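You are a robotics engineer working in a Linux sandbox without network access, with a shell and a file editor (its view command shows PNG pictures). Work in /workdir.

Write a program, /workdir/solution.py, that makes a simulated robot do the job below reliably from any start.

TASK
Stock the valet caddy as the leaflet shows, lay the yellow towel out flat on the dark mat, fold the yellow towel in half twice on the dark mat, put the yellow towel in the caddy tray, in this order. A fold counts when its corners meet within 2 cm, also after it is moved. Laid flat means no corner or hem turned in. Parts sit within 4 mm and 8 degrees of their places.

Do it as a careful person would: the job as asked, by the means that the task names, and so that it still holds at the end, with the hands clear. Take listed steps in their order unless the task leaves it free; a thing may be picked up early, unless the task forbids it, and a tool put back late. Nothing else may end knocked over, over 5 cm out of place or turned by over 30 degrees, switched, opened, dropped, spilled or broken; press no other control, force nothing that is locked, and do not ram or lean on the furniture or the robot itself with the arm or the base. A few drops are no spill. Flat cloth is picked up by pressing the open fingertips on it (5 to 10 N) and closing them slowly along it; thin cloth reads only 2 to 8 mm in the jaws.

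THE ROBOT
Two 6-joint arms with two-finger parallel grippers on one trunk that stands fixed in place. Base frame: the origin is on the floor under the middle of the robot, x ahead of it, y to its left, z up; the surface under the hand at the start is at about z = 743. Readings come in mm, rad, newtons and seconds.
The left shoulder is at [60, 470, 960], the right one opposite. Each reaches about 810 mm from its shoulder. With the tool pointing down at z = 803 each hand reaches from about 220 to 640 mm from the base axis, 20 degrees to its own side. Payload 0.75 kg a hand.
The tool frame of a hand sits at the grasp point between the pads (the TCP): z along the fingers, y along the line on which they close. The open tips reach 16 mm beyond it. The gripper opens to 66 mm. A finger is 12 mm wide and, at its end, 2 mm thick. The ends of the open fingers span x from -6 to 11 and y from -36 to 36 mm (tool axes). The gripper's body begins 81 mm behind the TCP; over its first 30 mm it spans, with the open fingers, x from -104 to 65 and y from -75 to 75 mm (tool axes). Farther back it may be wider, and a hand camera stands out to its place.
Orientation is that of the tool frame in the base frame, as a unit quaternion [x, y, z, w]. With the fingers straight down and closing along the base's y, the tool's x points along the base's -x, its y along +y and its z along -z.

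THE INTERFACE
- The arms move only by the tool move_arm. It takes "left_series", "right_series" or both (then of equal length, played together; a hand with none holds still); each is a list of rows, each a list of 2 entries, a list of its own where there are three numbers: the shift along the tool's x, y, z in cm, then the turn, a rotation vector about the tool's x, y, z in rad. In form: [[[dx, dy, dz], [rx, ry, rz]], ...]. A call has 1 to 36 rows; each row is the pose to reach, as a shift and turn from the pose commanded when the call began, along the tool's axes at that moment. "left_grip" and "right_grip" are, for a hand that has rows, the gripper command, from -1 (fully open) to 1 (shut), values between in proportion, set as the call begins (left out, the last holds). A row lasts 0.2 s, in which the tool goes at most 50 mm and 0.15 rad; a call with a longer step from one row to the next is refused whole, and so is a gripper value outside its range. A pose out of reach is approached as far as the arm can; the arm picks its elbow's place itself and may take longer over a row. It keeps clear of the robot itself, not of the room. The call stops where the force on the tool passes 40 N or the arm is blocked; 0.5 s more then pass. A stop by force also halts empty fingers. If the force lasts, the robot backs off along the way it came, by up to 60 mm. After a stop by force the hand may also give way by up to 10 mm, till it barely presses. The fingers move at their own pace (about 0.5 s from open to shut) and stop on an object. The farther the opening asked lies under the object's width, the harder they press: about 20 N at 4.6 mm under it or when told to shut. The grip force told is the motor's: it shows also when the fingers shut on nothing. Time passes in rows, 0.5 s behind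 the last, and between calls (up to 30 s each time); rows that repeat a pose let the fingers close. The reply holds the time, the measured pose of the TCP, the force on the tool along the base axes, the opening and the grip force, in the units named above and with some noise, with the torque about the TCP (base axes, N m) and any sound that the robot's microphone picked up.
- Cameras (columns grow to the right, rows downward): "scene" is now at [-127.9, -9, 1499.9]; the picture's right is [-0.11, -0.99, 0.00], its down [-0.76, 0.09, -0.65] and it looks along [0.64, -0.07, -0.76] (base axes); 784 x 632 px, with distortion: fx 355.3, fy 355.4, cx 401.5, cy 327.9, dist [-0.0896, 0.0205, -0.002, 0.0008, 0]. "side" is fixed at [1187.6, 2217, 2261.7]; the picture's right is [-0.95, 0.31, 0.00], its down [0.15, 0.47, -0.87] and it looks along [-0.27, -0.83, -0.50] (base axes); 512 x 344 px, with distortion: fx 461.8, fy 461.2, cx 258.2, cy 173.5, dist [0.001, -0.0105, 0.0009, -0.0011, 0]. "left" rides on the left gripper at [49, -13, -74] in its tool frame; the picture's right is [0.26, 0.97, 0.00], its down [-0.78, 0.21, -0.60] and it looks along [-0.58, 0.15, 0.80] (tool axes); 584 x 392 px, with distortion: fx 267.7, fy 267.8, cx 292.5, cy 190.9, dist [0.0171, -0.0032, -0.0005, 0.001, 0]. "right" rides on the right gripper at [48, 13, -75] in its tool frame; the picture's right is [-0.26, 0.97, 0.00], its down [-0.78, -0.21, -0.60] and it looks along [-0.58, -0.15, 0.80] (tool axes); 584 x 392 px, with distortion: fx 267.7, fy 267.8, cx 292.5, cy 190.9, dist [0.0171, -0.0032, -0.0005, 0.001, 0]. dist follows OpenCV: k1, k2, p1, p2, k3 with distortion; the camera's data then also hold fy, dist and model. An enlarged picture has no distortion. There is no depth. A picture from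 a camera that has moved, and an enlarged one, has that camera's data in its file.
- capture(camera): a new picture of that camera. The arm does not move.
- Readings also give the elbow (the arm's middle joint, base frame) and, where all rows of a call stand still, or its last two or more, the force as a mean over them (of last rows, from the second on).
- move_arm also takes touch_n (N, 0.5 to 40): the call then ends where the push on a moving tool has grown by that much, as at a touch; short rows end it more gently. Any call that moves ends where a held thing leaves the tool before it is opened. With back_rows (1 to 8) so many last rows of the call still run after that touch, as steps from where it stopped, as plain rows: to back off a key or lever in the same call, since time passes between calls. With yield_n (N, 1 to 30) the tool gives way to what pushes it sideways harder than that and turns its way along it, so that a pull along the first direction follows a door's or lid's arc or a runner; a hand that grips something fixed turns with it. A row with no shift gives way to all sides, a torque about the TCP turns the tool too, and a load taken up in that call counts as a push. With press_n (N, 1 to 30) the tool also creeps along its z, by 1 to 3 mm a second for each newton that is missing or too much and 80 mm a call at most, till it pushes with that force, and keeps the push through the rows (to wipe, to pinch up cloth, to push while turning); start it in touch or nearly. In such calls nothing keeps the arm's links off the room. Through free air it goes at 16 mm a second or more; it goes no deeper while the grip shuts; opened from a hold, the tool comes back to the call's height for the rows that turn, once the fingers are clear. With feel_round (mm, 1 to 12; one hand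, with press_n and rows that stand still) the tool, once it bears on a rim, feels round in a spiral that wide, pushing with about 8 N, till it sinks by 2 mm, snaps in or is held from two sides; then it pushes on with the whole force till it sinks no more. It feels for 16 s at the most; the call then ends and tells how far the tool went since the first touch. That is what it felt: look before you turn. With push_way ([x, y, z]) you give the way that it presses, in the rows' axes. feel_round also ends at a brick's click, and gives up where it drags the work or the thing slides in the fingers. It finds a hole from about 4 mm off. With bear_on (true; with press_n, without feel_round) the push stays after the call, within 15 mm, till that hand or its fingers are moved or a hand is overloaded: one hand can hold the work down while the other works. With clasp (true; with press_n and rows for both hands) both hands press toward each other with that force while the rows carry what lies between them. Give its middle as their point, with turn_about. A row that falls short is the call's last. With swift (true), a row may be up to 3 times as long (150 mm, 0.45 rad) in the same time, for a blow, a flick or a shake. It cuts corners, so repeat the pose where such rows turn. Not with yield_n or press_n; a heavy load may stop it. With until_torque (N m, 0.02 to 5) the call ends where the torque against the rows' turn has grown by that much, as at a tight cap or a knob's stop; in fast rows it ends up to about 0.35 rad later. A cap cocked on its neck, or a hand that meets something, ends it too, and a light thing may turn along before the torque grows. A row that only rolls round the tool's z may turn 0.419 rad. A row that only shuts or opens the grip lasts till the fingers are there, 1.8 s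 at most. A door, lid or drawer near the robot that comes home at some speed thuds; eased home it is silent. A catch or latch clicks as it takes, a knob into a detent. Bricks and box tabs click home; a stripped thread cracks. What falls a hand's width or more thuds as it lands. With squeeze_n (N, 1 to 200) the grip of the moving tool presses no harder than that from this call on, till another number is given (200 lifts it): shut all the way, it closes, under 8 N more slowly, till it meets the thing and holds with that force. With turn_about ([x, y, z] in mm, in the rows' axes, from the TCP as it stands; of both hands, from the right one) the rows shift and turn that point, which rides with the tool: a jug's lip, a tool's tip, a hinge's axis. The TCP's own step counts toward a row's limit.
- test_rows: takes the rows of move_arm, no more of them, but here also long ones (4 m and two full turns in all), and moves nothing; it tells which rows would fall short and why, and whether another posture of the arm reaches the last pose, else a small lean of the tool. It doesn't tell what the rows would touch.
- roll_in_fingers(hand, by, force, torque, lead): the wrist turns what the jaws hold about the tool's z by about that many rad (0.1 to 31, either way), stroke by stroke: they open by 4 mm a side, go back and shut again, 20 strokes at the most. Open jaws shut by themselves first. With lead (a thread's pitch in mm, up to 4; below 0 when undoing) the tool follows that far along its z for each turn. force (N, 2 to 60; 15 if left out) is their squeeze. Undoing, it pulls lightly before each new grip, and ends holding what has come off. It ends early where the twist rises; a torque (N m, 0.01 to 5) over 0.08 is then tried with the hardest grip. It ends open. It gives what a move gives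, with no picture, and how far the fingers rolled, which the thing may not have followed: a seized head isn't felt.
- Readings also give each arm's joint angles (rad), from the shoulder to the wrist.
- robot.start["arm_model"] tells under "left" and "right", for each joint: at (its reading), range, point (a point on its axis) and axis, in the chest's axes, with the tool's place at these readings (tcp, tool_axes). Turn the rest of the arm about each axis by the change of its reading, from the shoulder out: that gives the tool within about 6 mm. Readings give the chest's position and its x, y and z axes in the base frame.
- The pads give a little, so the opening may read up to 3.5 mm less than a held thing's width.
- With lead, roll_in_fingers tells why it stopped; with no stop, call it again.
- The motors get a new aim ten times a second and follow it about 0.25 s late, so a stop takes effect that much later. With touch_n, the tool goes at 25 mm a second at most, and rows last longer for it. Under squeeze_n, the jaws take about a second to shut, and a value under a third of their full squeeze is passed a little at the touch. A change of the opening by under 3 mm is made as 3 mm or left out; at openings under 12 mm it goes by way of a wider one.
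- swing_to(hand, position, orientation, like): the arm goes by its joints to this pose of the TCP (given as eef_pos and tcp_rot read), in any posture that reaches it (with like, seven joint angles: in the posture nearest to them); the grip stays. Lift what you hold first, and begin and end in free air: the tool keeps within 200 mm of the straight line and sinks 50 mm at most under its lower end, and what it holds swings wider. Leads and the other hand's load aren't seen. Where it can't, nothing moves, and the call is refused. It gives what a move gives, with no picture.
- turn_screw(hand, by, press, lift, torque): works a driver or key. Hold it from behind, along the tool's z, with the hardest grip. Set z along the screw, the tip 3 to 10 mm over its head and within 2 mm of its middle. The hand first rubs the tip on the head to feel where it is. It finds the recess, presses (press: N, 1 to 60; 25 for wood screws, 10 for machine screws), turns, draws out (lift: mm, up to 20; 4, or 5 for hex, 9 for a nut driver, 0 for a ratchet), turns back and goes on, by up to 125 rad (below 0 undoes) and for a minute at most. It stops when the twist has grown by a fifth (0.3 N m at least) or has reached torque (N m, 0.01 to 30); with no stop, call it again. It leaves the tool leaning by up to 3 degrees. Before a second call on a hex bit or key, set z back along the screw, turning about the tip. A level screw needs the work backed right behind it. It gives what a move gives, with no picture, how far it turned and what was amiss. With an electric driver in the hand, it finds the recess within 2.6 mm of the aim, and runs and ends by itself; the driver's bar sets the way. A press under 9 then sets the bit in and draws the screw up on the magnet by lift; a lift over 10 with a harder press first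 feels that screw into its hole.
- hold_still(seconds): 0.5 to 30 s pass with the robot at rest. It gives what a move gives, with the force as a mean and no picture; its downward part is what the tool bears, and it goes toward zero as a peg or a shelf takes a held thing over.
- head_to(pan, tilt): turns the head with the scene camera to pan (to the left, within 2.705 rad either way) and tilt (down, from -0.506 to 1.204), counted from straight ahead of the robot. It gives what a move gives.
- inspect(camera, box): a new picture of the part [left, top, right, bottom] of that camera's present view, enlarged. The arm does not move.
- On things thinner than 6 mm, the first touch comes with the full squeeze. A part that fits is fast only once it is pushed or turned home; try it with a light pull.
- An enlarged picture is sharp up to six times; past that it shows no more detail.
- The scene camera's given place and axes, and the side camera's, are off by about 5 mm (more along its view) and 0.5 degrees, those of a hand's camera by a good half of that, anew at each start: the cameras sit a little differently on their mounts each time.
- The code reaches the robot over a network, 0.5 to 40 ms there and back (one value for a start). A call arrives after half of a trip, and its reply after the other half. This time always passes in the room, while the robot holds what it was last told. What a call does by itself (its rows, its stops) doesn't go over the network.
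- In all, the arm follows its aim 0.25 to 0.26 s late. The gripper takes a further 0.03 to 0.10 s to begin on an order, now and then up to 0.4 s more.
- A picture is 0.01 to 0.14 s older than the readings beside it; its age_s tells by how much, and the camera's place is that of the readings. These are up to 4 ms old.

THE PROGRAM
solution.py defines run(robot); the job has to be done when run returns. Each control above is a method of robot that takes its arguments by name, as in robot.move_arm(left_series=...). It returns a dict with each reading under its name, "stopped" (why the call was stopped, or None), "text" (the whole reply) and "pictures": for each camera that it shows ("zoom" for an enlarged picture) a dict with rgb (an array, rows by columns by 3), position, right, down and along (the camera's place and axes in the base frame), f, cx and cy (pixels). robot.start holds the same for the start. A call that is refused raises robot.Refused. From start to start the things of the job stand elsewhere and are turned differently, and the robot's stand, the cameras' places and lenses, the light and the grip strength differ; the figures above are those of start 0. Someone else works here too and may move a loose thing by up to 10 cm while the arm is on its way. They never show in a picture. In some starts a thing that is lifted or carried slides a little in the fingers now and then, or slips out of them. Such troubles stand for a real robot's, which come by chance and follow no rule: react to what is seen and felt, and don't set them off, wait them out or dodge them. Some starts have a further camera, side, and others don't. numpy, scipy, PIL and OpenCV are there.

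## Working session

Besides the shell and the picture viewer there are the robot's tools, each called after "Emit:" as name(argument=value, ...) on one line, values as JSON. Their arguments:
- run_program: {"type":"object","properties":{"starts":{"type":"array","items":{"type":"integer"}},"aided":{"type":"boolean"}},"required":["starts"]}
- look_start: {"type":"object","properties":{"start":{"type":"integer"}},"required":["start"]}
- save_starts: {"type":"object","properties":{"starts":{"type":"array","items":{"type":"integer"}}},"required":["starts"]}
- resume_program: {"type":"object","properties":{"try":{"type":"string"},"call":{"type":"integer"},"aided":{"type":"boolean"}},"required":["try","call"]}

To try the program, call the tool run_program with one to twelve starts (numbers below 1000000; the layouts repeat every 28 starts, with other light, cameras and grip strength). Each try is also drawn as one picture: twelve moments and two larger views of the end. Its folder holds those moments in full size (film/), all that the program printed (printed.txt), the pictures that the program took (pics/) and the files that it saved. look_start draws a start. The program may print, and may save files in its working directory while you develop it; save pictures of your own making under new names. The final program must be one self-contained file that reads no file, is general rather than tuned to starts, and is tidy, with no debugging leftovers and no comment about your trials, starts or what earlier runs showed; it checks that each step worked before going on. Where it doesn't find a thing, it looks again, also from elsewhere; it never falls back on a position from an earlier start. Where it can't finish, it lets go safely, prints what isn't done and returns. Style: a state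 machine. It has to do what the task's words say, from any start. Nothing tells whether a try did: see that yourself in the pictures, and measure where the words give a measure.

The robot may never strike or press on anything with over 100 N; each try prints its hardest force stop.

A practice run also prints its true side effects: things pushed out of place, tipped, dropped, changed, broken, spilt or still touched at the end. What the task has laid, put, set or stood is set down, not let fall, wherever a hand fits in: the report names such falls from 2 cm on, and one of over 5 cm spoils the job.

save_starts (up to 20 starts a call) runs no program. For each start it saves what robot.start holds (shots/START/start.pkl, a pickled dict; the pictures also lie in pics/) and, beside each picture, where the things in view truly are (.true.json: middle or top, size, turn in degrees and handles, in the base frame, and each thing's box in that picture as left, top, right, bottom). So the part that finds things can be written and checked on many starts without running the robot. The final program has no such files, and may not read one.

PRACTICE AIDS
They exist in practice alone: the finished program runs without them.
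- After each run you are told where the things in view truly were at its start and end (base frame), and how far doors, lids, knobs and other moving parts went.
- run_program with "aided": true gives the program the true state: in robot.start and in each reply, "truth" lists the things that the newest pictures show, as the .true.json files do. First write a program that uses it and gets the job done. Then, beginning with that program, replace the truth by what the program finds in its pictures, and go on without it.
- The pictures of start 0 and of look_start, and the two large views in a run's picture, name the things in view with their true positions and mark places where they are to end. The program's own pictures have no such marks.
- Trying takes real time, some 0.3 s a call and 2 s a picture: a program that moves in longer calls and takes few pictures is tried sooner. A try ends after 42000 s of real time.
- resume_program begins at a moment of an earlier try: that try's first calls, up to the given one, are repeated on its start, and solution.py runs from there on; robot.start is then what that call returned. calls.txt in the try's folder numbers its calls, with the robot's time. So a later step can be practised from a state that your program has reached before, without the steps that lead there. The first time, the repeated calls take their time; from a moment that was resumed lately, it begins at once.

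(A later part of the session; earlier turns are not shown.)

```bash
cd /workdir; ls; wc -l src/*.py; cat dev/tl.py
```

```text
dev
exp
pics
runs
shots
solution.py
src
src_044
src_046
src_047
src_048
src_081
start0
view
    32 src/00_head.py
   179 src/10_geometry.py
   334 src/20_arm.py
   140 src/30_calibration.py
   293 src/40_kit.py
   238 src/50_handling.py
   247 src/60_towel.py
   232 src/70_cloth.py
   228 src/80_stock.py
   385 src/90_towel_job.py
  2308 total
"""tl.py RUN start... : short towel log"""
import sys,re,glob
run=sys.argv[1]; starts=sys.argv[2:] or sorted((d.split('start')[1] for d in glob.glob(f'/workdir/runs/{run}_start*')),key=int)
for s in starts:
    L=open(f'/workdir/runs/{run}_start{s}/log.txt').read().split('\n')
    i=next((k for k,l in enumerate(L) if '== FIND_TOWEL' in l),None)
    if i is None: continue
    print('=====',s,[l for l in L if '] cal ' in l][0].split('cal ')[1].split(' ')[0] if any('] cal ' in l for l in L) else ''); out=[]
    for l in L[i:]:
        m=re.match(r'\[(\d+) (\d+)s \d+r\] (.*)',l)
        if not m: continue
        t=m[3].strip(); t=re.sub(r'(\d)\.0+(?=[,\] ]|$)',r'\1',t)
        if t.startswith('=='): out.append(f'\n{m[1]}:{t[3:]}' if 'FIND_TOWEL' in t or 'FOLD' in t or 'STOW' in t else f'{m[1]}:{t[3:]}')
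        elif t.startswith('TOWEL scan'): out.append('open'+t.split('open')[1].split(' {')[0]+' z'+str([int(float(x)) for x in re.findall(r',([\d.]+)\]',t.split(' open')[0])]).replace(' ',''))
        elif t.startswith('measures'): out.append('M'+t.split(' ',2)[2])
        elif re.match('VARIANT|FOLD|TRAY|TROUBLE|CRASH',t) or 'force' in t and '!' in t: out.append(t[:150])
    print(' '.join(out).lstrip('\n'))
```

```bash
cd /workdir; cat src/90_towel_job.py
```

```text
EASY_REACH = np.array([428.0, 0.0])         # both hands reach the near and far hem of a towel that lies here
FOLDED_X = 462.0                            # the far edge of the folded towel
FOLDING = [(197, 175), (150, 112), (120, 92)]    # the fingertips' way: short of the other hem, and height
FACING_OUT = np.array([0.5, -0.5]) * math.pi      # the yaws of the left and the right hand
FACING_IN = -FACING_OUT
# A corner is laid so far beyond the one under it, and to its left, as the layers creep in the later steps.
OVERLAP = {(1, "left"): (14.0, 0.0), (1, "right"): (9.0, 0.0), (2, "left"): (4.0, -7.0)}


class Job(Stocking):
    """The further states, which spread, fold and stow the towel."""

    def __init__(self, robot):
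        super().__init__(robot)
        self.towel = None       # its outline as last seen
        self.left_at = None     # where it was last put down
        self.shunned = None     # a point at which it has no corner to be taken
        self.turns = {}         # for each hand that holds a corner, the yaw at which to lay it
        self.spreads = 0        # how often it has been spread since it was opened out

    @property
    def own_arm(self):
        """The arm on whose side the mat lies."""
        return self.rig.left if self.mat.origin[1] > 15 else self.rig.right

    def free_near(self, spot, size=SIDE):
        """The point nearest to a spot at which a hand fits between a square of cloth and the stocked caddy."""
        return np.array([spot[0], max([spot[1]] + [foot[1] + size / 2 + 126 for _, foot in self.standing()])])

    def on_mat_near(self, spot, size=SIDE):
        """The like, for a square that is to lie wholly on the mat."""
        play = MAT_HALF - size / 2 - [9, 22]
        return np.clip(self.free_near(spot, size), self.mat.origin - play, self.mat.origin + play)

    @property
    def mat_is_far(self):
        """Whether one hand does not get down to the far hem of a towel on the mat."""
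        return length(self.on_mat_near(EASY_REACH) - EASY_REACH) > 55

    def on_mat(self, outline):
        return bool(np.all(np.abs(self.mat.local(outline.border)) < MAT_HALF + FRINGE))

    def seek_towel(self):
        spots = [self.left_at] * (self.left_at is not None) + list(self.mat.world([[100, 370], [0, 0], [0, -400]]))
        for spot in spots:
            self.towel = scan(self.rig, self.rig.arms, spot, 430 if self.towel else 330)
            if len(self.towel.border):
                self.left_at = self.towel.middle
                return self.towel
        raise Trouble("the towel is not to be seen")

    def find_towel(self):
        """Looks at the towel and decides what it needs next."""
        for arm in self.rig.arms:
            arm.obstacles = self.standing()
        outline = self.seek_towel()
        towel('scan')  # dev
        if abs(outline.box()[0].yaw) > 0.5 or not outline.measures(WHOLE, 90, 25, 90):
            return State.DRAW_OUT
        if (outline.is_flat() and self.on_mat(outline) and abs(outline.box()[0].yaw) < 0.3
                and outline.quad()[:, 0].min() > DECK_X + 76):
            return State.FOLD_ONCE
        flaw = outline.raggedness((NEAR_LEFT, NEAR_RIGHT), SIDE / 2) + abs(outline.sides()[1] - WHOLE) / 2
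        trace('hem', flaw)  # dev
        return State.SPREAD if flaw < 30 and self.spreads < 3 else State.DRAW_OUT

    def corner_pinch(self, arm, corner, inward, along, turn, laid_yaw):
        """The place at which to pinch near a corner, so that the hand has about the laid yaw
        once it has made a turn."""
        middle = beside_corner(corner, inward, along)
        return pinch_place(arm, middle, inward, self.level_at(middle) + 1.5, laid_yaw - turn)

    def draw_out(self):
        """Hangs the towel from its best corner and draws it out along the bench."""
        rig, (left, right) = self.rig, self.rig.arms
        inner, scale = (self.towel.middle, 40) if self.shunned is None else (self.shunned, 8)
        for corner in sorted(self.towel.corners(), key=lambda corner: corner.flaw - length(corner.point - inner) / scale):
            along, inward = sorted(corner.ways, key=lambda way: way @ across(corner.inward))
            turn = wrap(-math.pi / 4 - bearing(inward))
            place = self.corner_pinch(left, corner.point, inward, along, turn, -0.7 * math.pi)
            if place:
                break
        else:
            return self.fetch()
        trace('corner', corner.point, corner.flaw, corner.parts, corner.runs, place.yaw, turn)  # dev
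        rig.rest(right)
        self.shunned = place.tip[:2]
        if not pinch(rig, left, place):
            raise Trouble("the fingers did not catch the towel")
        drop = math.sqrt(2) * SIDE - 40
        start = np.array([max(self.mat.origin[0] - 120, 325), max(self.mat.origin[1] - 170, -160)])
        yaw = min(place.yaw + turn + 2 * math.pi * np.arange(-1, 2), key=lambda yaw: abs(yaw + 0.7))
        self.left_at, self.shunned, self.spreads = np.array([start[0], 180.0]), None, 0
        lead(rig, {left: [at(place.tip[:2] + 50 * corner.inward, MAT_Z + drop + 25)]}, speed=160)
        lead(rig, {left: [at(start, MAT_Z + drop + 25)]}, {left: yaw}, pause=4)
        lead(rig, {left: [[start[0], y, MAT_Z + z] for y, z in ((start[1] + 100, drop - 40), (290, 50), (350, 25))]})
        towel('kite')  # dev
        return State.DOUBLE

    def fetch(self):
        """Brings a towel that the left hand does not reach to the middle."""
        arm, middle = self.rig.right, self.towel.middle
        self.rig.rest(self.rig.left)
        places = [pinch_place(arm, middle, across(heading(yaw)), CLOTH_Z + 8, yaw)
                  for yaw in arm.azimuth(middle) + np.arange(-2.4, 2.5, 0.4)]
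        if not pinch(self.rig, arm, max(filter(None, places), default=None,
                                        key=lambda place: clearance(place, PINCH_OPENING, self.standing()))):
            raise Trouble("the fingers did not catch the towel")
        self.lay_down([arm])
        return State.FIND_TOWEL

    def double(self):
        """Takes the towel's trailing corner with the other hand and lays the towel down
        doubled, so that a corner next to the first one stands out on top."""
        rig, (left, right) = self.rig, self.rig.arms
        held = left.place.tip[:2]
        outline = glance(rig, right, held - 1.15 * SIDE * LEFTWARD)
        tip = outline.border[length(outline.border - held).argmax()]
        near = outline.border[length(outline.border - tip) < 80]
        inward = unit(unit(near - tip).sum(0))
        trace('tip', tip, length(tip - held), inward, [(c.point, c.flaw, c.runs) for c in outline.corners()[:1]])  # dev
        if length(tip - held) < 1.05 * SIDE:
            raise Trouble("the towel is not held by a corner")
        for middle, way in ((tip + 56 * inward - 13 * across(inward), inward), (tip + 35 * inward, across(inward))):
            if pinch(rig, right, pinch_place(right, middle, way, self.level_at(middle) + 1.5, 0.3)):
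                break
        else:
            raise Trouble("the fingers did not catch the towel")
        drop, width = 0.72 * SIDE, span(rig) - 2
        end = np.array([DECK_X + drop + 125, max(self.mat.origin[1] + 55, -90)])
        track = laying(end, AHEAD, drop, 70.0, 24.0)
        lifted = at(between_hands(rig) - 50 * LEFTWARD, track[0, 2])
        self.left_at = end - 80 * AHEAD
        lead(rig, abreast(rig, [lifted, track[0] + [45, 10, 0]], width),
             {right: right.place.yaw + wrap(math.pi / 2 - bearing(inward))})
        width = stretch(rig, 365.0)
        lead(rig, abreast(rig, track[:1], width), pause=3)
        towel('hang1')  # dev
        lead(rig, abreast(rig, track[1:], width), speed=110)
        unpinch(rig, {right: -LEFTWARD})
        towel('triangle')  # dev
        return State.TAKE_SECOND

    def take_second(self):
        """Takes the corner next to the one that the left hand holds."""
        rig, (left, right) = self.rig, self.rig.arms
        held = left.place.tip[:2]
        outline = glance(rig, right, held - [0.65 * SIDE, 0.65 * SIDE])
        corners = [corner for corner in outline.corners() if 0.72 < length(corner.point - held) / SIDE < 1.06]
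        trace('second', [(c.point, c.flaw, c.runs, length(c.point - held)) for c in corners[:2]])  # dev
        if not corners or corners[0].flaw > 8:
            raise Trouble("no second corner of the towel stands out")
        corner = corners[0]
        along, inward = sorted(corner.ways, key=lambda way: -way @ (held - corner.point))
        turn = -bearing(inward)
        place, laid_yaw = self.corner_pinch(right, corner.point, inward, along, turn, math.pi / 2), left.place.yaw + math.pi / 4
        if length(corner.point - held) < 270:
            lead(rig, {left: [left.place.tip + 10 * UP]}, tilts={left: 0.5}, speed=10)
        if not pinch(rig, right, place):
            raise Trouble("the fingers did not catch the towel")
        self.turns = {left: laid_yaw, right: place.yaw + turn}
        return State.OPEN_OUT

    def open_out(self):
        """Lifts the towel by the two corners and lays it out toward the robot."""
        rig, middle = self.rig, self.free_near(EASY_REACH)
        track = laying(middle - (SIDE / 2 - 54) * AHEAD, -AHEAD, SIDE - 60, 60.0, 22.0)
        top, width = track[0, 2], min(span(rig), SIDE - 2 * HEM_INSET - 20)
        way = unit((rig.left.place.tip - rig.right.place.tip)[:2])
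        self.left_at = middle
        lead(rig, abreast(rig, [at(between_hands(rig) + 60 * AHEAD, top)], width, way))
        lead(rig, abreast(rig, [at(middle, top)], width), self.turns)
        width = stretch(rig, SIDE - HEM_INSET)
        lead(rig, abreast(rig, track[:1], width), pause=4)
        lead(rig, abreast(rig, track[1:], width), speed=110)
        towel('laid2'); trace('span', span(rig), width)  # dev
        unpinch(rig, {arm: -AHEAD + 0.2 * arm.side * LEFTWARD for arm in rig.arms})
        return State.FIND_TOWEL

    def take_hem(self, yaws, layers, inset, tilts=(0.0, 0.0)):
        """Scoops the near edge up, an inset from its ends. Returns the way from it into the towel,
        and how far each hand holds it from its corner, along that way and to the left of it."""
        rig, places, offsets = self.rig, {}, {}
        corners, inward = self.towel.hem(NEAR_LEFT, NEAR_RIGHT)
        for arm, yaw, tilt, corner in zip(rig.arms, yaws, tilts, corners):
            held = corner + (FRINGE + HEM_GRASP) * inward - arm.side * inset * across(inward)
            places[arm] = scoop_place(arm, held, inward, self.level_at(held), layers, yaw, tilt)
            rig.rest(arm)
        hover(rig, places, SCOOP_OPENING)
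        for (arm, place), corner in zip(places.items(), corners):
            offsets[arm] = Frame(corner, bearing(inward)).local(scoop(rig, arm, place, inward, layers))
            if not has_cloth(arm):
                raise Trouble("the fingers did not catch the towel's edge")
        return inward, offsets

    def spread(self):
        """Lifts the towel by its near hem and lays it out anew on the mat."""
        rig, middle = self.rig, self.on_mat_near(EASY_REACH)
        self.spreads += 1
        inward, _ = self.take_hem(FACING_IN, 1, HEM_INSET)
        track = laying(middle - (SIDE / 2 - HEM_GRASP) * AHEAD, -AHEAD, SIDE - HEM_GRASP, 50.0, 10.0)
        track[:, 0] = track[:, 0].clip(max=640)
        self.left_at = middle
        hoist(rig, inward, at([EASY_REACH[0], middle[1]], track[0, 2]), -bearing(inward))
        width = stretch(rig, SIDE - HEM_INSET)
        lead(rig, abreast(rig, track[:1], width), pause=4)
        lead(rig, abreast(rig, track[1:], width), speed=110)
        towel('laid3')  # dev
        let_lie(rig, {arm: -AHEAD for arm in rig.arms})
        return State.SMOOTH_OUT

    def smooth_out(self):
        """Strokes the two corners flat by which the towel has been laid."""
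        if self.seek_towel().measures(WHOLE, 40, 20, 45):
            towel('unsmoothed')  # dev
            self.smooth_corners([NEAR_LEFT, NEAR_RIGHT], 1)
        return State.FIND_TOWEL

    def smooth_corners(self, numbers, layers):
        """Strokes some corners of the towel's outline flat, each with the nearer hand."""
        rig, corners = self.rig, self.towel.quad()
        for number in numbers:
            outward = unit(sum(unit(corners[number] - corners[number - step]) for step in (1, 3)))
            arm = min(rig.arms, key=lambda arm: length(corners[number] - 50 * outward - arm.shoulder[:2]))
            rig.rest(rig.other(arm))
            smooth(rig, arm, corners[number], outward, MAT_Z + layers * LAYER)

    def fold(self, layers, yaws, tilt, slide):
        """Lifts the near edge and draws it back till the far one has slid so far; then lays it on
        that one. The right hand leans by the tilt to make room for the left."""
        rig, (left, right) = self.rig, self.rig.arms
        way = unit(np.array([1, -1, -1, 1]) @ self.towel.quad())
        _, offsets = self.take_hem(yaws, layers, 20.0, (0.0, tilt))
        width, line = 0.99 * span(rig), unit((left.place.tip - right.place.tip)[:2])
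        far_edge = Frame(between_hands(rig) + (SIDE - HEM_GRASP - slide) * way, bearing(way))
        track = [at(far_edge.world([-back, 0]), MAT_Z + height)
                 for back, height in [(SIDE - HEM_GRASP - slide - 10, 70)] + FOLDING]
        self.left_at, self.shunned, self.spreads = far_edge.world([-SIDE / 4, 0]), far_edge.world([-SIDE / 2, 0]), 0
        towel('held'); trace('ERR held', *offsets.values(), slide, [arm.width for arm in rig.arms], [arm.place.lean for arm in rig.arms])  # dev
        lead(rig, abreast(rig, track[:2], width, line), tilts={right: tilt}, speed=90, pause=2)
        towel('pulled'); snap('p', at(self.left_at, 790.), (120, 190, 50))  # dev
        lead(rig, abreast(rig, track[2:], width, line), tilts={left: -0.22, right: tilt or -0.22}, speed=90, pause=3)
        spots = {arm: Frame(self.lower_corner(arm, far_edge, offsets[arm][1]), far_edge.yaw).world(offsets[arm] * [-1, 1] + OVERLAP[layers, arm.name])
                 for arm in ([left] if tilt else rig.arms)}
        spots.setdefault(right, spots[left] - width * across(way) + (offsets[left] - offsets[right])[0] * way)
        way = across(unit(spots[right] - spots[left]))
        end = at((spots[left] + spots[right]) / 2, MAT_Z + 7 + 2 * layers * LAYER)
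        tracks = abreast(rig, [end + at(-75 * way, 55.0), end + at(-45 * way, 26.0), end + 4 * UP], width, across(way))
        lead(rig, tracks, {arm: yaw + bearing(way) for arm, yaw in zip(rig.arms, yaws)}, {right: tilt}, speed=70, pause=2)
        for _ in range(2):
            rig.go({arm: arm.place.with_tip(track[-1] - 4 * UP) for arm, track in tracks.items()}, speed=30, pause=2)
        towel('placed'); trace('ERR tips', *[arm.place.tip for arm in tracks], *[arm.place.lean for arm in tracks], [arm.width for arm in tracks]); [jaws(rig, arm) for arm in tracks]  # dev
        let_lie(rig, dict.fromkeys(rig.arms, way))
        self.withdraw()
        self.seek_towel()
        trace('FOLD rough', fold_dist(towel('rough')))  # dev

    def lower_corner(self, arm, edge, inset):
        """The corner of the lying edge that a hand sees ahead of it."""
        way, guess = heading(edge.yaw), edge.world([0, edge.local(arm.place.tip)[1] - inset])
        view = self.rig.look(arm)
        corner = Outline([view], guess, 200).corner_near(guess, [-way, np.sign(inset) * across(way)])
        keep('lower', view, guess=guess, side=arm.side); trace('ERR lower', arm.name, guess, corner)  # dev
        if corner is None:
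            raise Trouble("the towel's far edge is not to be seen")
        return corner

    def fold_once(self):
        """Lays the near hem on the far one."""
        self.fold(1, FACING_OUT, 0.0, self.towel.quad()[[FAR_LEFT, FAR_RIGHT], 0].mean() - FOLDED_X)
        sides = np.tile([HALF, WHOLE], 2)
        if not self.towel.measures(sides, 30, 30, 40):
            raise Trouble("the first fold is not even")
        self.smooth_corners([FAR_LEFT, FAR_RIGHT], 2)
        self.seek_towel().measures(sides, 25, 25, 25)
        trace('FOLD1', fold_dist(towel('fold1')))  # dev
        return State.TURN_TOWEL

    def turn_towel(self):
        """Takes the towel by its fold and lays it down with its ends near and far."""
        rig = self.rig
        inward, _ = self.take_hem([-math.pi / 2] * 2, 2, 52.0)
        end = self.free_near([DECK_X + 112 + SIDE / 2, min(-85, self.mat.origin[1] + MAT_HALF[1] - SIDE / 2 + 12)], 2 * HEM_GRASP)
        track = laying(end, -LEFTWARD, SIDE / 2 - HEM_GRASP, 30.0, 12.0)
        self.left_at, self.shunned = end + SIDE / 6 * LEFTWARD, end
        towel('held4'); trace('ERR', [arm.width for arm in rig.arms])  # dev
        width = hoist(rig, inward, track[0], wrap(math.pi / 2 - bearing(inward)))
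        towel('hung4'); snap('p', track[0] - 70 * UP, (170, 120, 80))  # dev
        lead(rig, abreast(rig, track[1:], width, -AHEAD), speed=70)
        towel('laid4'); trace('ERR', *[arm.place.lean for arm in rig.arms])  # dev
        let_lie(rig, dict.fromkeys(rig.arms, -LEFTWARD))
        self.withdraw()
        if not self.seek_towel().measures(np.tile([WHOLE, HALF], 2), 25, 25, 25):
            raise Trouble("the first fold has come undone")
        trace('FOLD turned', fold_dist(towel('turned')))  # dev
        return State.FOLD_AGAIN

    def fold_again(self):
        """Lays the near end of the folded towel on the far one."""
        self.fold(2, [math.pi / 2] * 2, 0.42, 85.0)
        if not self.towel.measures(HALF, 35, 35, 40):
            raise Trouble("the second fold is not even")
        trace('FRAME', self.towel.box()[0].yaw); examine(self, self.rig.left, 'rough', False)  # dev
        self.smooth_corners([FAR_LEFT], 4)
        self.seek_towel().measures(HALF, 35, 35, 40)
        trace('FOLD2', fold_dist(towel('fold2'))); examine(self, self.rig.left, 'mat')  # dev
        return State.STOW

    def withdraw(self):
        """Raises both hands and parts them."""
        self.rig.go({arm: arm.within_reach(arm.place.at_height(HOVER_Z).shifted([-20, 90 * arm.side, 0]))
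                     for arm in self.rig.arms})

    def stowings(self, packet, held, yaw):
        """The ways to lay the folded towel squarely into the tray, the best first: the hand's last
        place and the way in which it goes there. The towel's own corners had best lie far from the block."""
        arm = self.rig.right
        for quarters in (3, 2, 1, 0):
            laid = Frame(self.caddy.world(TRAY_MIDDLE), self.caddy.yaw + quarters * math.pi / 2)
            end, way = laid.world(packet.local(held) - [0, 4]), -across(heading(laid.yaw))
            last = Place(at(end, TRAY_Z + TIP + 14), arm.azimuth(end) + wrap(yaw + laid.yaw - packet.yaw - arm.azimuth(end)))
            if (arm.reaches(last, last.shifted(at(25 * way, 30.0))) and abs(last.yaw - arm.azimuth(end)) < 2.4
                    and min(clearance(place, SCOOP_OPENING, arm.obstacles) for place in (last, last.shifted(at(10 * way, 20.0)))) > 5):
                trace('LAID', laid.yaw, quarters)  # dev
                yield last, way

    def stow(self):
        """Takes the folded towel by all its layers and lays it into the tray."""
        rig, arm = self.rig, self.rig.right
        rig.rest(rig.left)
        self.locate_caddy()
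        corners, inward = self.towel.hem(FAR_RIGHT, NEAR_RIGHT)
        packet = Frame(self.towel.quad().mean(0), bearing(inward) - math.pi / 2)
        held = corners[0] + (FRINGE + STACK_GRASP) * inward + STACK_INSET * across(inward)
        place = scoop_place(arm, held, inward, MAT_Z, 4, packet.yaw, grasp=STACK_GRASP)
        last, way = next(self.stowings(packet, held, place.yaw) if place else iter(()), (None, None))
        trace('VARIANT stow', STACK_GRASP, STACK_INSET)  # dev
        if last is None:
            raise Trouble("the folded towel or the tray is out of reach")
        held = scoop(rig, arm, place, inward, 4, STACK_GRASP)
        trace('FOLD held', fold_dist(towel('held3')), arm.width)  # dev
        drop = SIDE / 2 - STACK_GRASP
        track = laying(last.point[:2], way, drop, 4.0, 16.0)
        high = HOLE_Z + BOTTLE.height + drop + 45
        self.left_at, self.shunned = self.caddy.world(TRAY_MIDDLE), track[0, :2]
        lead(rig, {arm: [at(held + 20 * inward, MAT_Z + 0.5 * drop), at(held + 0.6 * drop * inward, MAT_Z + drop),
                         at(held + 0.6 * drop * inward, high)]}, speed=90)
        trace('FOLD hung', fold_dist(towel('hang4')), arm.width); snap('p', arm.place.tip - 60 * UP, (90, 110, 80))  # dev
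        lead(rig, {arm: [at(track[0], high)]}, {arm: last.yaw}, speed=100)
        lead(rig, {arm: track[:1]}, pause=3)
        snap('p', at(self.caddy.world(TRAY_MIDDLE), 810.0), (100, 100, 80))  # dev
        lead(rig, {arm: track[1:]}, speed=70)
        trace('FOLD in', fold_dist(towel('in'))); jaws(rig, arm)  # dev
        let_lie(rig, {arm: way})
        return State.CHECK_TRAY

    def check_tray(self):
        rig = self.rig
        self.towel = scan(rig, [rig.right], self.left_at, 330)
        c = towel('tray'); trace('TRAY', self.caddy.local(self.towel.middle) - TRAY_MIDDLE, fold_dist(c)); examine(self, rig.right, 'tray')  # dev
        if not self.towel.measures(HALF, 45, 35, 50):
            raise Trouble("the towel does not lie folded in the tray")
        rig.rest(rig.right)
        return State.DONE

    def lay_down(self, holders):
        """Puts down the towel, however it hangs from the hands, where both reach it."""
        rig, drop = self.rig, SIDE if len(holders) == 2 else 1.3 * SIDE
        for arm in set(rig.arms) - set(holders):
            rig.rest(arm)
        width = min(span(rig), SIDE - 2 * HEM_INSET) * (len(holders) - 1)
        track = np.array([at(EASY_REACH + [x, 0], MAT_Z + z) for x, z in ((170, drop + 30), (150, 0.8 * drop), (-110, 15))])
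        self.left_at, self.shunned = EASY_REACH, track[-1, :2]
        lead(rig, {arm: [at(arm.place.tip, track[0, 2]), *abreast(rig, track, width)[arm]] for arm in holders})
        let_lie(rig, {arm: -AHEAD for arm in holders})

    def let_go(self):
        """Puts down whatever the hands hold."""
        super().let_go()
        holders = [arm for arm in self.rig.arms if has_cloth(arm)]
        if any(arm.place.tip[2] > MAT_Z + 45 for arm in holders):
            self.lay_down(holders)
        elif holders:
            self.shunned = holders[0].place.tip[:2]
            let_lie(self.rig, {arm: STILL for arm in holders})
```

```bash
cd /workdir; python3 dev/tl.py 089 196 199 200 201 203 205
```

```text
===== 196 [483.1,-109.4]
352:FIND_TOWEL open 0.25 top 803 z[741,741,757,741] 359:DRAW_OUT 372:DOUBLE TROUBLE the towel is not held by a corner 
378:FIND_TOWEL open 0.36 top 773 z[743,744,750,741] M0.20 [-163.2,-9.9,-123.9,-10.4] rag 76.54 area 0.37 384:DRAW_OUT 398:DOUBLE 429:TAKE_SECOND 443:OPEN_OUT 
465:FIND_TOWEL open 0.75 top 763 z[753,738,750,744] M0.28 [-86.7,-0.5,23.3,-78.1] rag 24.26 area 0.78 M0.28 [-86.7,-0.5,23.3,-78.1] rag 24.26 area 0.78 475:SPREAD 506:SMOOTH_OUT M0.05 [-10.4,-27.6,-15.7,-5.7] rag 23.08 area 0.95 
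538:FIND_TOWEL open 0.92 top 763 z[744,744,744,744] M0.07 [-3.5,-10.9,-26.4,-9.2] rag 14.65 area 0.96 M0.07 [-3.5,-10.9,-26.4,-9.2] rag 14.65 area 0.96 551:SPREAD 579:SMOOTH_OUT M-0.03 [-7.7,-34.2,-30.9,-23.6] rag 33.33 area 0.90 
617:FIND_TOWEL open 0.86 top 767 z[744,744,744,744] M-0.02 [-5.5,-35.6,-33.4,-23.7] rag 32.04 area 0.90 M-0.02 [-5.5,-35.6,-33.4,-23.7] rag 32.04 area 0.90 622:DRAW_OUT 636:DOUBLE 673:TAKE_SECOND 688:OPEN_OUT 
705:FIND_TOWEL open 0.74 top 768 z[744,745,749,743] M-0.16 [-36,-39.8,-17.8,-91.1] rag 21.08 area 0.77 717:DRAW_OUT 731:DOUBLE TROUBLE the towel is not held by a corner 
737:FIND_TOWEL open 0.34 top 782 z[741,744,741,741] M-0.20 [-133.5,20.7,-142.8,-92.5] rag 51.32 area 0.35 743:DRAW_OUT 757:DOUBLE 790:TAKE_SECOND 804:OPEN_OUT 
824:FIND_TOWEL open 0.93 top 756 z[746,741,752,744] M0.10 [-32.7,-8.6,-1.7,-4.2] rag 10.94 area 0.97 M0.10 [-32.7,-8.6,-1.7,-4.2] rag 10.94 area 0.97 833:SPREAD 861:SMOOTH_OUT M-0.01 [-4.9,-7.4,-9.5,-1.5] rag 14.19 area 1 
897:FIND_TOWEL open 0.94 top 757 z[752,744,748,744] M-0.01 [-6.6,-10.2,-10.8,-0.2] rag 17.25 area 1 M-0.01 [-6.6,-10.2,-10.8,-0.2] rag 17.25 area 1 910:SPREAD 938:SMOOTH_OUT M-0.02 [-5,-6.7,-4,-4.9] rag 13.77 area 1 
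980:FIND_TOWEL open 0.95 top 756 z[753,744,746,744] M-0.03 [-7.8,-9.4,-1.4,-3] rag 14.78 area 1 M-0.03 [-7.8,-9.4,-1.4,-3] rag 14.78 area 1
===== 199 [388.5,-10.1]
412:FIND_TOWEL open 0.28 top 800 z[741,774,769,742] 417:DRAW_OUT 430:DOUBLE 463:TAKE_SECOND 476:OPEN_OUT 
495:FIND_TOWEL open 0.91 top 772 z[755,747,747,752] M0.02 [-10.2,9,0.1,-66.8] rag 28.69 area 0.93 M0.02 [-10.2,9,0.1,-66.8] rag 28.69 area 0.93 509:SPREAD 538:SMOOTH_OUT M-0 [-3.1,0.4,-3.3,-9.3] rag 7.37 area 1.02 
576:FIND_TOWEL open 0.97 top 756 z[746,746,744,753] M0 [-1.9,-4.8,-5.9,-5.6] rag 5.91 area 1.01 M0 [-1.9,-4.8,-5.9,-5.6] rag 5.91 area 1.01 588:SPREAD 617:SMOOTH_OUT M-0 [0.6,1.8,-9.5,-10.4] rag 8.47 area 1.01 
655:FIND_TOWEL open 0.96 top 756 z[746,746,744,752] M-0.01 [-2.3,-9.9,-13.1,-2.6] rag 10.19 area 0.99 M-0.01 [-2.3,-9.9,-13.1,-2.6] rag 10.19 area 0.99 667:SPREAD 695:SMOOTH_OUT M-0.05 [1.7,-2.3,-16.3,-4.1] rag 5.71 area 1.01 
733:FIND_TOWEL open 0.96 top 756 z[746,746,744,752] M-0.06 [2.2,-8.2,-17.7,-0.9] rag 9.33 area 1 M-0.06 [2.2,-8.2,-17.7,-0.9] rag 9.33 area 1 741:DRAW_OUT 755:DOUBLE 786:TAKE_SECOND 799:OPEN_OUT 
819:FIND_TOWEL open 0.92 top 764 z[744,752,748,756] M-0.04 [-44,1.8,-11.6,-5.8] rag 13.12 area 0.95 M-0.04 [-44,1.8,-11.6,-5.8] rag 13.12 area 0.95 834:SPREAD 861:SMOOTH_OUT M0.12 [-76,-17.4,8.3,-17.3] rag 18.12 area 0.88 
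870:FIND_TOWEL open 0.84 top 766 z[744,753,747,766] M0.12 [-76.6,-17.3,7.7,-17.1] rag 18.83 area 0.87 M0.12 [-76.6,-17.3,7.7,-17.1] rag 18.83 area 0.87 881:SPREAD 909:SMOOTH_OUT M0.06 [-47.4,-15.1,3.1,-14.3] rag 14.06 area 0.93 
918:FIND_TOWEL open 0.89 top 767 z[748,750,747,767] M0.06 [-46.2,-16.9,3.5,-10] rag 18.13 area 0.93 M0.06 [-46.2,-16.9,3.5,-10] rag 18.13 area 0.93 928:SPREAD 956:SMOOTH_OUT M0.09 [-61.7,-17.6,10.9,-18.7] rag 17.28 area 0.90 
965:FIND_TOWEL open 0.86 top 766 z[745,749,747,766] M0.08 [-61,-20.9,9.8,-16.8] rag 19.59 area 0.90 M0.08 [-61,-20.9,9.8,-16.8] rag 19.59 area 0.90
===== 200 [432.9,-112.4]
362:FIND_TOWEL open 0.31 top 801 z[742,762,769,741] M0.16 [-107.1,-142,-139.6,-138] rag 38.90 area 0.32 369:DRAW_OUT 382:DOUBLE 413:TAKE_SECOND 426:OPEN_OUT 
446:FIND_TOWEL open 0.96 top 759 z[745,744,745,741] M0.07 [-13.2,-1.3,-20.5,-2.7] rag 5.76 area 0.99 M0.07 [-13.2,-1.3,-20.5,-2.7] rag 5.76 area 0.99 462:SPREAD 490:SMOOTH_OUT M0.02 [-9.8,-7.9,-1.2,-0] rag 5.89 area 1.01 
526:FIND_TOWEL open 0.96 top 753 z[748,744,744,745] M0.02 [-9.8,-11.9,-4.7,2.3] rag 5.94 area 1 M0.02 [-9.8,-11.9,-4.7,2.3] rag 5.94 area 1 
533:FOLD_ONCE FOLD rough [313,311,21,15,304,301] M-0.02 [-8.4,6.1,-0.4,-5.6] rag 8.07 area 0.52 M-0.02 [-5.5,4.8,0.9,-6.4] rag 7.34 area 0.52 FOLD1 [313,307,15,14,309,303] 616:TURN_TOWEL TROUBLE the hands would meet 
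641:FIND_TOWEL open 0.50 top 761 z[745,744,753,752] M-0.01 [-164.3,-7,-158,6.4] rag 9.51 area 0.52 648:DRAW_OUT 662:DOUBLE TROUBLE the towel is not held by a corner 
668:FIND_TOWEL open 0.33 top 773 z[742,741,741,753] M0.26 [-174.5,-77.3,-189.4,-8.8] rag 32.53 area 0.33 674:DRAW_OUT 688:DOUBLE TROUBLE the towel is not held by a corner 
694:FIND_TOWEL open 0.31 top 777 z[744,741,752,744] M-0.31 [-158.5,43.9,-207.9,-90.8] rag 27.47 area 0.32 700:DRAW_OUT 715:DOUBLE TROUBLE the towel is not held by a corner 
721:FIND_TOWEL open 0.37 top 772 z[745,748,744,743] M-0.17 [-166.5,25.8,-200,-60.5] rag 34.29 area 0.38 727:DRAW_OUT 739:DOUBLE TROUBLE the towel is not held by a corner 
745:FIND_TOWEL open 0.45 top 770 z[747,741,741,757] M0.11 [-183.6,-15.7,-111.7,16.2] rag 49.19 area 0.45 751:DRAW_OUT 765:DOUBLE 796:TAKE_SECOND 809:OPEN_OUT 
830:FIND_TOWEL open 0.88 top 762 z[744,744,754,753] M0.14 [-48.9,-6.1,-28.7,-0.5] rag 7.60 area 0.91 M0.14 [-48.9,-6.1,-28.7,-0.5] rag 7.60 area 0.91 839:SPREAD 867:SMOOTH_OUT M0.02 [-5.3,0.6,-0.8,-7.2] rag 8.99 area 1.02 
903:FIND_TOWEL open 0.97 top 757 z[744,744,757,755] M0 [-7.3,-2.3,0.5,-5.7] rag 8.34 area 1.01 M0 [-7.3,-2.3,0.5,-5.7] rag 8.34 area 1.01 
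912:FOLD_ONCE FOLD rough [15,306,299,306,299,15] M-0.02 [-4.57,1.8,-1.21,-2.06] rag 7.49 area 0.52 M-0.02 [-3.6,1.7,0.1,-8.6] rag 5.94 area 0.52 FOLD1 [10,306,302,308,304,9] 995:TURN_TOWEL TROUBLE the hands would meet 
1019:FIND_TOWEL open 0.49 top 762 z[750,744,747,744] M0.03 [-158.3,-5.7,-160.5,3.2] rag 10.66 area 0.52
===== 201 [479.6,-160.3]
421:FIND_TOWEL open 0.29 top 792 z[741,759,779,741] M0.18 [-122.1,-149.4,-153.7,-139.2] rag 28.76 area 0.29 426:DRAW_OUT 440:DOUBLE TROUBLE the towel is not held by a corner 
446:FIND_TOWEL open 0.41 top 782 z[741,749,741,741] M0.32 [-174,-123.4,-99.9,109.9] rag 78.80 area 0.42 452:DRAW_OUT TROUBLE the fingers did not catch the towel 
461:FIND_TOWEL open 0.41 top 782 z[741,750,741,741] M0.30 [-177.7,-120.4,-104.9,104.1] rag 82.31 area 0.41 466:DRAW_OUT 479:DOUBLE 514:TAKE_SECOND 529:OPEN_OUT 
547:FIND_TOWEL open 0.83 top 767 z[743,744,744,752] M0.07 [-20.2,-20.4,-11.8,-53.3] rag 15.79 area 0.86 M0.07 [-20.2,-20.4,-11.8,-53.3] rag 15.79 area 0.86 557:SPREAD 586:SMOOTH_OUT M-0.01 [-4.9,8.2,-2.7,-24.2] rag 19.76 area 0.99 
620:FIND_TOWEL open 0.94 top 766 z[756,744,744,744] M-0.02 [1.1,5.5,-10.5,-25.1] rag 18.90 area 0.99 M-0.02 [1.1,5.5,-10.5,-25.1] rag 18.90 area 0.99 629:SPREAD 657:SMOOTH_OUT M0 [3.4,16.6,-5.2,-34.7] rag 22.96 area 0.99 
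690:FIND_TOWEL open 0.95 top 768 z[757,744,744,745] M0 [3.1,11.9,-5.6,-32.6] rag 22.58 area 0.99 M0 [3.1,11.9,-5.6,-32.6] rag 22.58 area 0.99 699:SPREAD 728:SMOOTH_OUT M-0.02 [8.6,17.6,-10.9,-36.7] rag 26.33 area 0.99 
764:FIND_TOWEL open 0.93 top 770 z[756,744,744,744] M-0.02 [6.4,11.4,-11.6,-34.5] rag 23.19 area 0.98 M-0.02 [6.4,11.4,-11.6,-34.5] rag 23.19 area 0.98 773:DRAW_OUT TROUBLE the fingers did not catch the towel 
783:FIND_TOWEL open 0.93 top 770 z[755,744,744,744] M-0.02 [6.2,9.4,-11.7,-33.2] rag 23.48 area 0.98 M-0.02 [6.2,9.4,-11.7,-33.2] rag 23.48 area 0.98 793:DRAW_OUT 807:DOUBLE 838:TAKE_SECOND 851:OPEN_OUT 
873:FIND_TOWEL open 0.89 top 764 z[748,744,741,741] M0.13 [-60.4,-1.1,-9.8,-2.6] rag 14.29 area 0.93 M0.13 [-60.4,-1.1,-9.8,-2.6] rag 14.29 area 0.93 883:SPREAD 911:SMOOTH_OUT M0.05 [-35.1,16.4,-4.4,-38.8] rag 14.81 area 0.93 
945:FIND_TOWEL open 0.89 top 770 z[752,744,744,744] M0.01 [-28.6,8.8,-7.2,-34.9] rag 12.37 area 0.94 M0.01 [-28.6,8.8,-7.2,-34.9] rag 12.37 area 0.94 954:SPREAD 984:SMOOTH_OUT M-0.01 [-36.2,13.2,-10.2,-28.6] rag 12.71 area 0.93 
1018:FIND_TOWEL open 0.89 top 766 z[754,744,744,744] M-0 [-32.3,7.9,-13.9,-25.6] rag 14.69 area 0.93 M-0 [-32.3,7.9,-13.9,-25.6] rag 14.69 area 0.93 1028:SPREAD 1057:SMOOTH_OUT M0.07 [-36.9,12.2,-3.7,-23.6] rag 14.82 area 0.95 
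1091:FIND_TOWEL open 0.91 top 766 z[763,744,744,744] M0.05 [-33.5,7.3,-7.6,-22.7] rag 13.73 area 0.95 M0.05 [-33.5,7.3,-7.6,-22.7] rag 13.73 area 0.95
===== 203 [481.1,-115.0]
343:FIND_TOWEL open 0.34 top 791 z[741,758,747,741] M0.20 [-92.1,-137.5,-141,-127.7] rag 41.50 area 0.34 348:DRAW_OUT 361:DOUBLE 394:TAKE_SECOND 408:OPEN_OUT 
428:FIND_TOWEL open 0.89 top 767 z[741,744,741,741] M0.13 [-66.3,-0.3,-1.5,-1.6] rag 23.26 area 0.92 M0.13 [-66.3,-0.3,-1.5,-1.6] rag 23.26 area 0.92 438:SPREAD TROUBLE the fingers did not catch the towel's edge 
458:FIND_TOWEL open 0.88 top 766 z[741,744,743,743] M0.12 [-66.6,2.5,-13.8,-5] rag 8.96 area 0.91 M0.12 [-66.6,2.5,-13.8,-5] rag 8.96 area 0.91 467:SPREAD 496:SMOOTH_OUT M0.17 [-82.9,5.3,5.5,-11.7] rag 17.64 area 0.91 
507:FIND_TOWEL open 0.86 top 771 z[743,744,744,747] M0.16 [-80.5,4.4,4.4,-10.8] rag 17.13 area 0.91 M0.16 [-80.5,4.4,4.4,-10.8] rag 17.13 area 0.91 518:SPREAD 547:SMOOTH_OUT M0.18 [-66.9,-10.3,0.8,-20.1] rag 17.55 area 0.89 
555:FIND_TOWEL open 0.85 top 772 z[743,744,744,744] M0.17 [-66.4,-11.6,0.6,-18.7] rag 16.71 area 0.89 M0.17 [-66.4,-11.6,0.6,-18.7] rag 16.71 area 0.89 566:DRAW_OUT 581:DOUBLE 619:TAKE_SECOND 632:OPEN_OUT 
653:FIND_TOWEL open 0.91 top 759 z[741,741,749,753] M-0 [-36.5,-3.3,-15.6,-7.8] rag 15.28 area 0.94 M-0 [-36.5,-3.3,-15.6,-7.8] rag 15.28 area 0.94 665:SPREAD 693:SMOOTH_OUT M0.10 [-84.3,-11,17.4,-4.4] rag 22.63 area 0.89 
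704:FIND_TOWEL open 0.85 top 769 z[747,744,746,759] M0.05 [-79.1,-9.1,11.9,-7.6] rag 18.93 area 0.89 M0.05 [-79.1,-9.1,11.9,-7.6] rag 18.93 area 0.89 714:SPREAD 742:SMOOTH_OUT M0.05 [-61.3,-12.6,7.2,-13.7] rag 22.29 area 0.90 
752:FIND_TOWEL open 0.86 top 765 z[751,744,747,761] M0.04 [-62,-11.5,7.9,-15.6] rag 23.11 area 0.90 M0.04 [-62,-11.5,7.9,-15.6] rag 23.11 area 0.90 764:SPREAD 792:SMOOTH_OUT M0.02 [-50.8,-14.7,4.1,-21.5] rag 22.51 area 0.91 
802:FIND_TOWEL open 0.87 top 768 z[747,744,749,764] M0.06 [-53.9,-10.8,6.4,-26.5] rag 17.12 area 0.90 M0.06 [-53.9,-10.8,6.4,-26.5] rag 17.12 area 0.90 815:DRAW_OUT 829:DOUBLE 861:TAKE_SECOND 875:OPEN_OUT 
897:FIND_TOWEL open 0.90 top 756 z[741,742,749,753] M0.09 [-29.3,1.2,-25.8,-14.8] rag 23.12 area 0.94 M0.09 [-29.3,1.2,-25.8,-14.8] rag 23.12 area 0.94 907:SPREAD 935:SMOOTH_OUT M-0.02 [-27.2,-0.1,-12.2,-6.2] rag 28.50 area 0.96 
973:FIND_TOWEL open 0.91 top 758 z[744,745,746,752] M-0.01 [-24.3,-3,-18,-1.8] rag 27.18 area 0.96 M-0.01 [-24.3,-3,-18,-1.8] rag 27.18 area 0.96
===== 205 [431.5,37.5]
353:FIND_TOWEL open 0.24 top 805 z[741,741,770,743] M0.33 [-69.8,-123,-213.1,-138.4] rag 39.07 area 0.25 360:DRAW_OUT 373:DOUBLE TROUBLE the towel is not held by a corner 
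379:FIND_TOWEL open 0.40 top 784 z[744,744,763,743] M-0.22 [-107.3,55.2,-138.8,-99] rag 50.82 area 0.41 385:DRAW_OUT 398:DOUBLE 429:TAKE_SECOND 443:OPEN_OUT 
465:FIND_TOWEL open 0.93 top 767 z[752,750,744,752] M0.03 [-29.2,-1.2,-21.2,-5.7] rag 24.67 area 0.97 M0.03 [-29.2,-1.2,-21.2,-5.7] rag 24.67 area 0.97 477:SPREAD 506:SMOOTH_OUT M0.07 [-6.9,0.2,-1.3,-0.2] rag 8.02 area 1.03 
539:FIND_TOWEL open 0.99 top 753 z[752,744,744,752] M0.07 [-6.3,-3.7,-3.6,0.6] rag 6.29 area 1.02 M0.07 [-6.3,-3.7,-3.6,0.6] rag 6.29 area 1.02 
553:FOLD_ONCE FOLD rough [299,315,9,23,300,317] M0.02 [-6.7,1,-9.4,-2.6] rag 7.70 area 0.51 M0.01 [-3.5,0.4,-7.8,-2.5] rag 9.03 area 0.51 FOLD1 [294,314,9,26,296,317] 634:TURN_TOWEL TROUBLE the hands would meet TROUBLE letting go the towel slipped out of the fingers 
658:FIND_TOWEL open 0.23 top 793 z[744,758,744,752] M0.26 [-87.7,-213.1,-62.6,-188.4] rag 42.61 area 0.24 664:DRAW_OUT 679:DOUBLE TROUBLE the towel is not where it was laid 
685:FIND_TOWEL open 0.25 top 803 z[741,744,744,741] M-0.14 [-197,-133.5,-198.9,-53.7] rag 39.94 area 0.25 689:DRAW_OUT TROUBLE the fingers did not catch the towel 
698:FIND_TOWEL open 0.25 top 801 z[741,744,745,741] M-0.13 [-210,-128.3,-195.1,-51] rag 33.47 area 0.26 703:DRAW_OUT 716:DOUBLE TROUBLE the towel is not where it was laid 
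722:FIND_TOWEL open 0.28 top 790 z[743,744,745,752] M-0.20 [-147.2,-112.1,-226.6,16.6] rag 65.66 area 0.28 728:DRAW_OUT 742:DOUBLE 773:TAKE_SECOND 787:OPEN_OUT 
808:FIND_TOWEL open 0.98 top 756 z[744,756,744,745] M-0 [-0.8,2,-2.9,-7.5] rag 10.32 area 1.03 M-0 [-0.8,2,-2.9,-7.5] rag 10.32 area 1.03 
820:FOLD_ONCE FOLD rough [299,302,15,19,304,306] M0.04 [-6.2,-2.5,-1.7,1.5] rag 6.61 area 0.51 M0.03 [-1.9,-1.7,-3.2,-6.3] rag 6.28 area 0.52 FOLD1 [306,305,15,15,307,307] 904:TURN_TOWEL TROUBLE the hands would meet 
928:FIND_TOWEL open 0.46 top 769 z[744,752,762,750] M0.03 [-162.4,-11.7,-165.2,-6.3] rag 13.78 area 0.49
```

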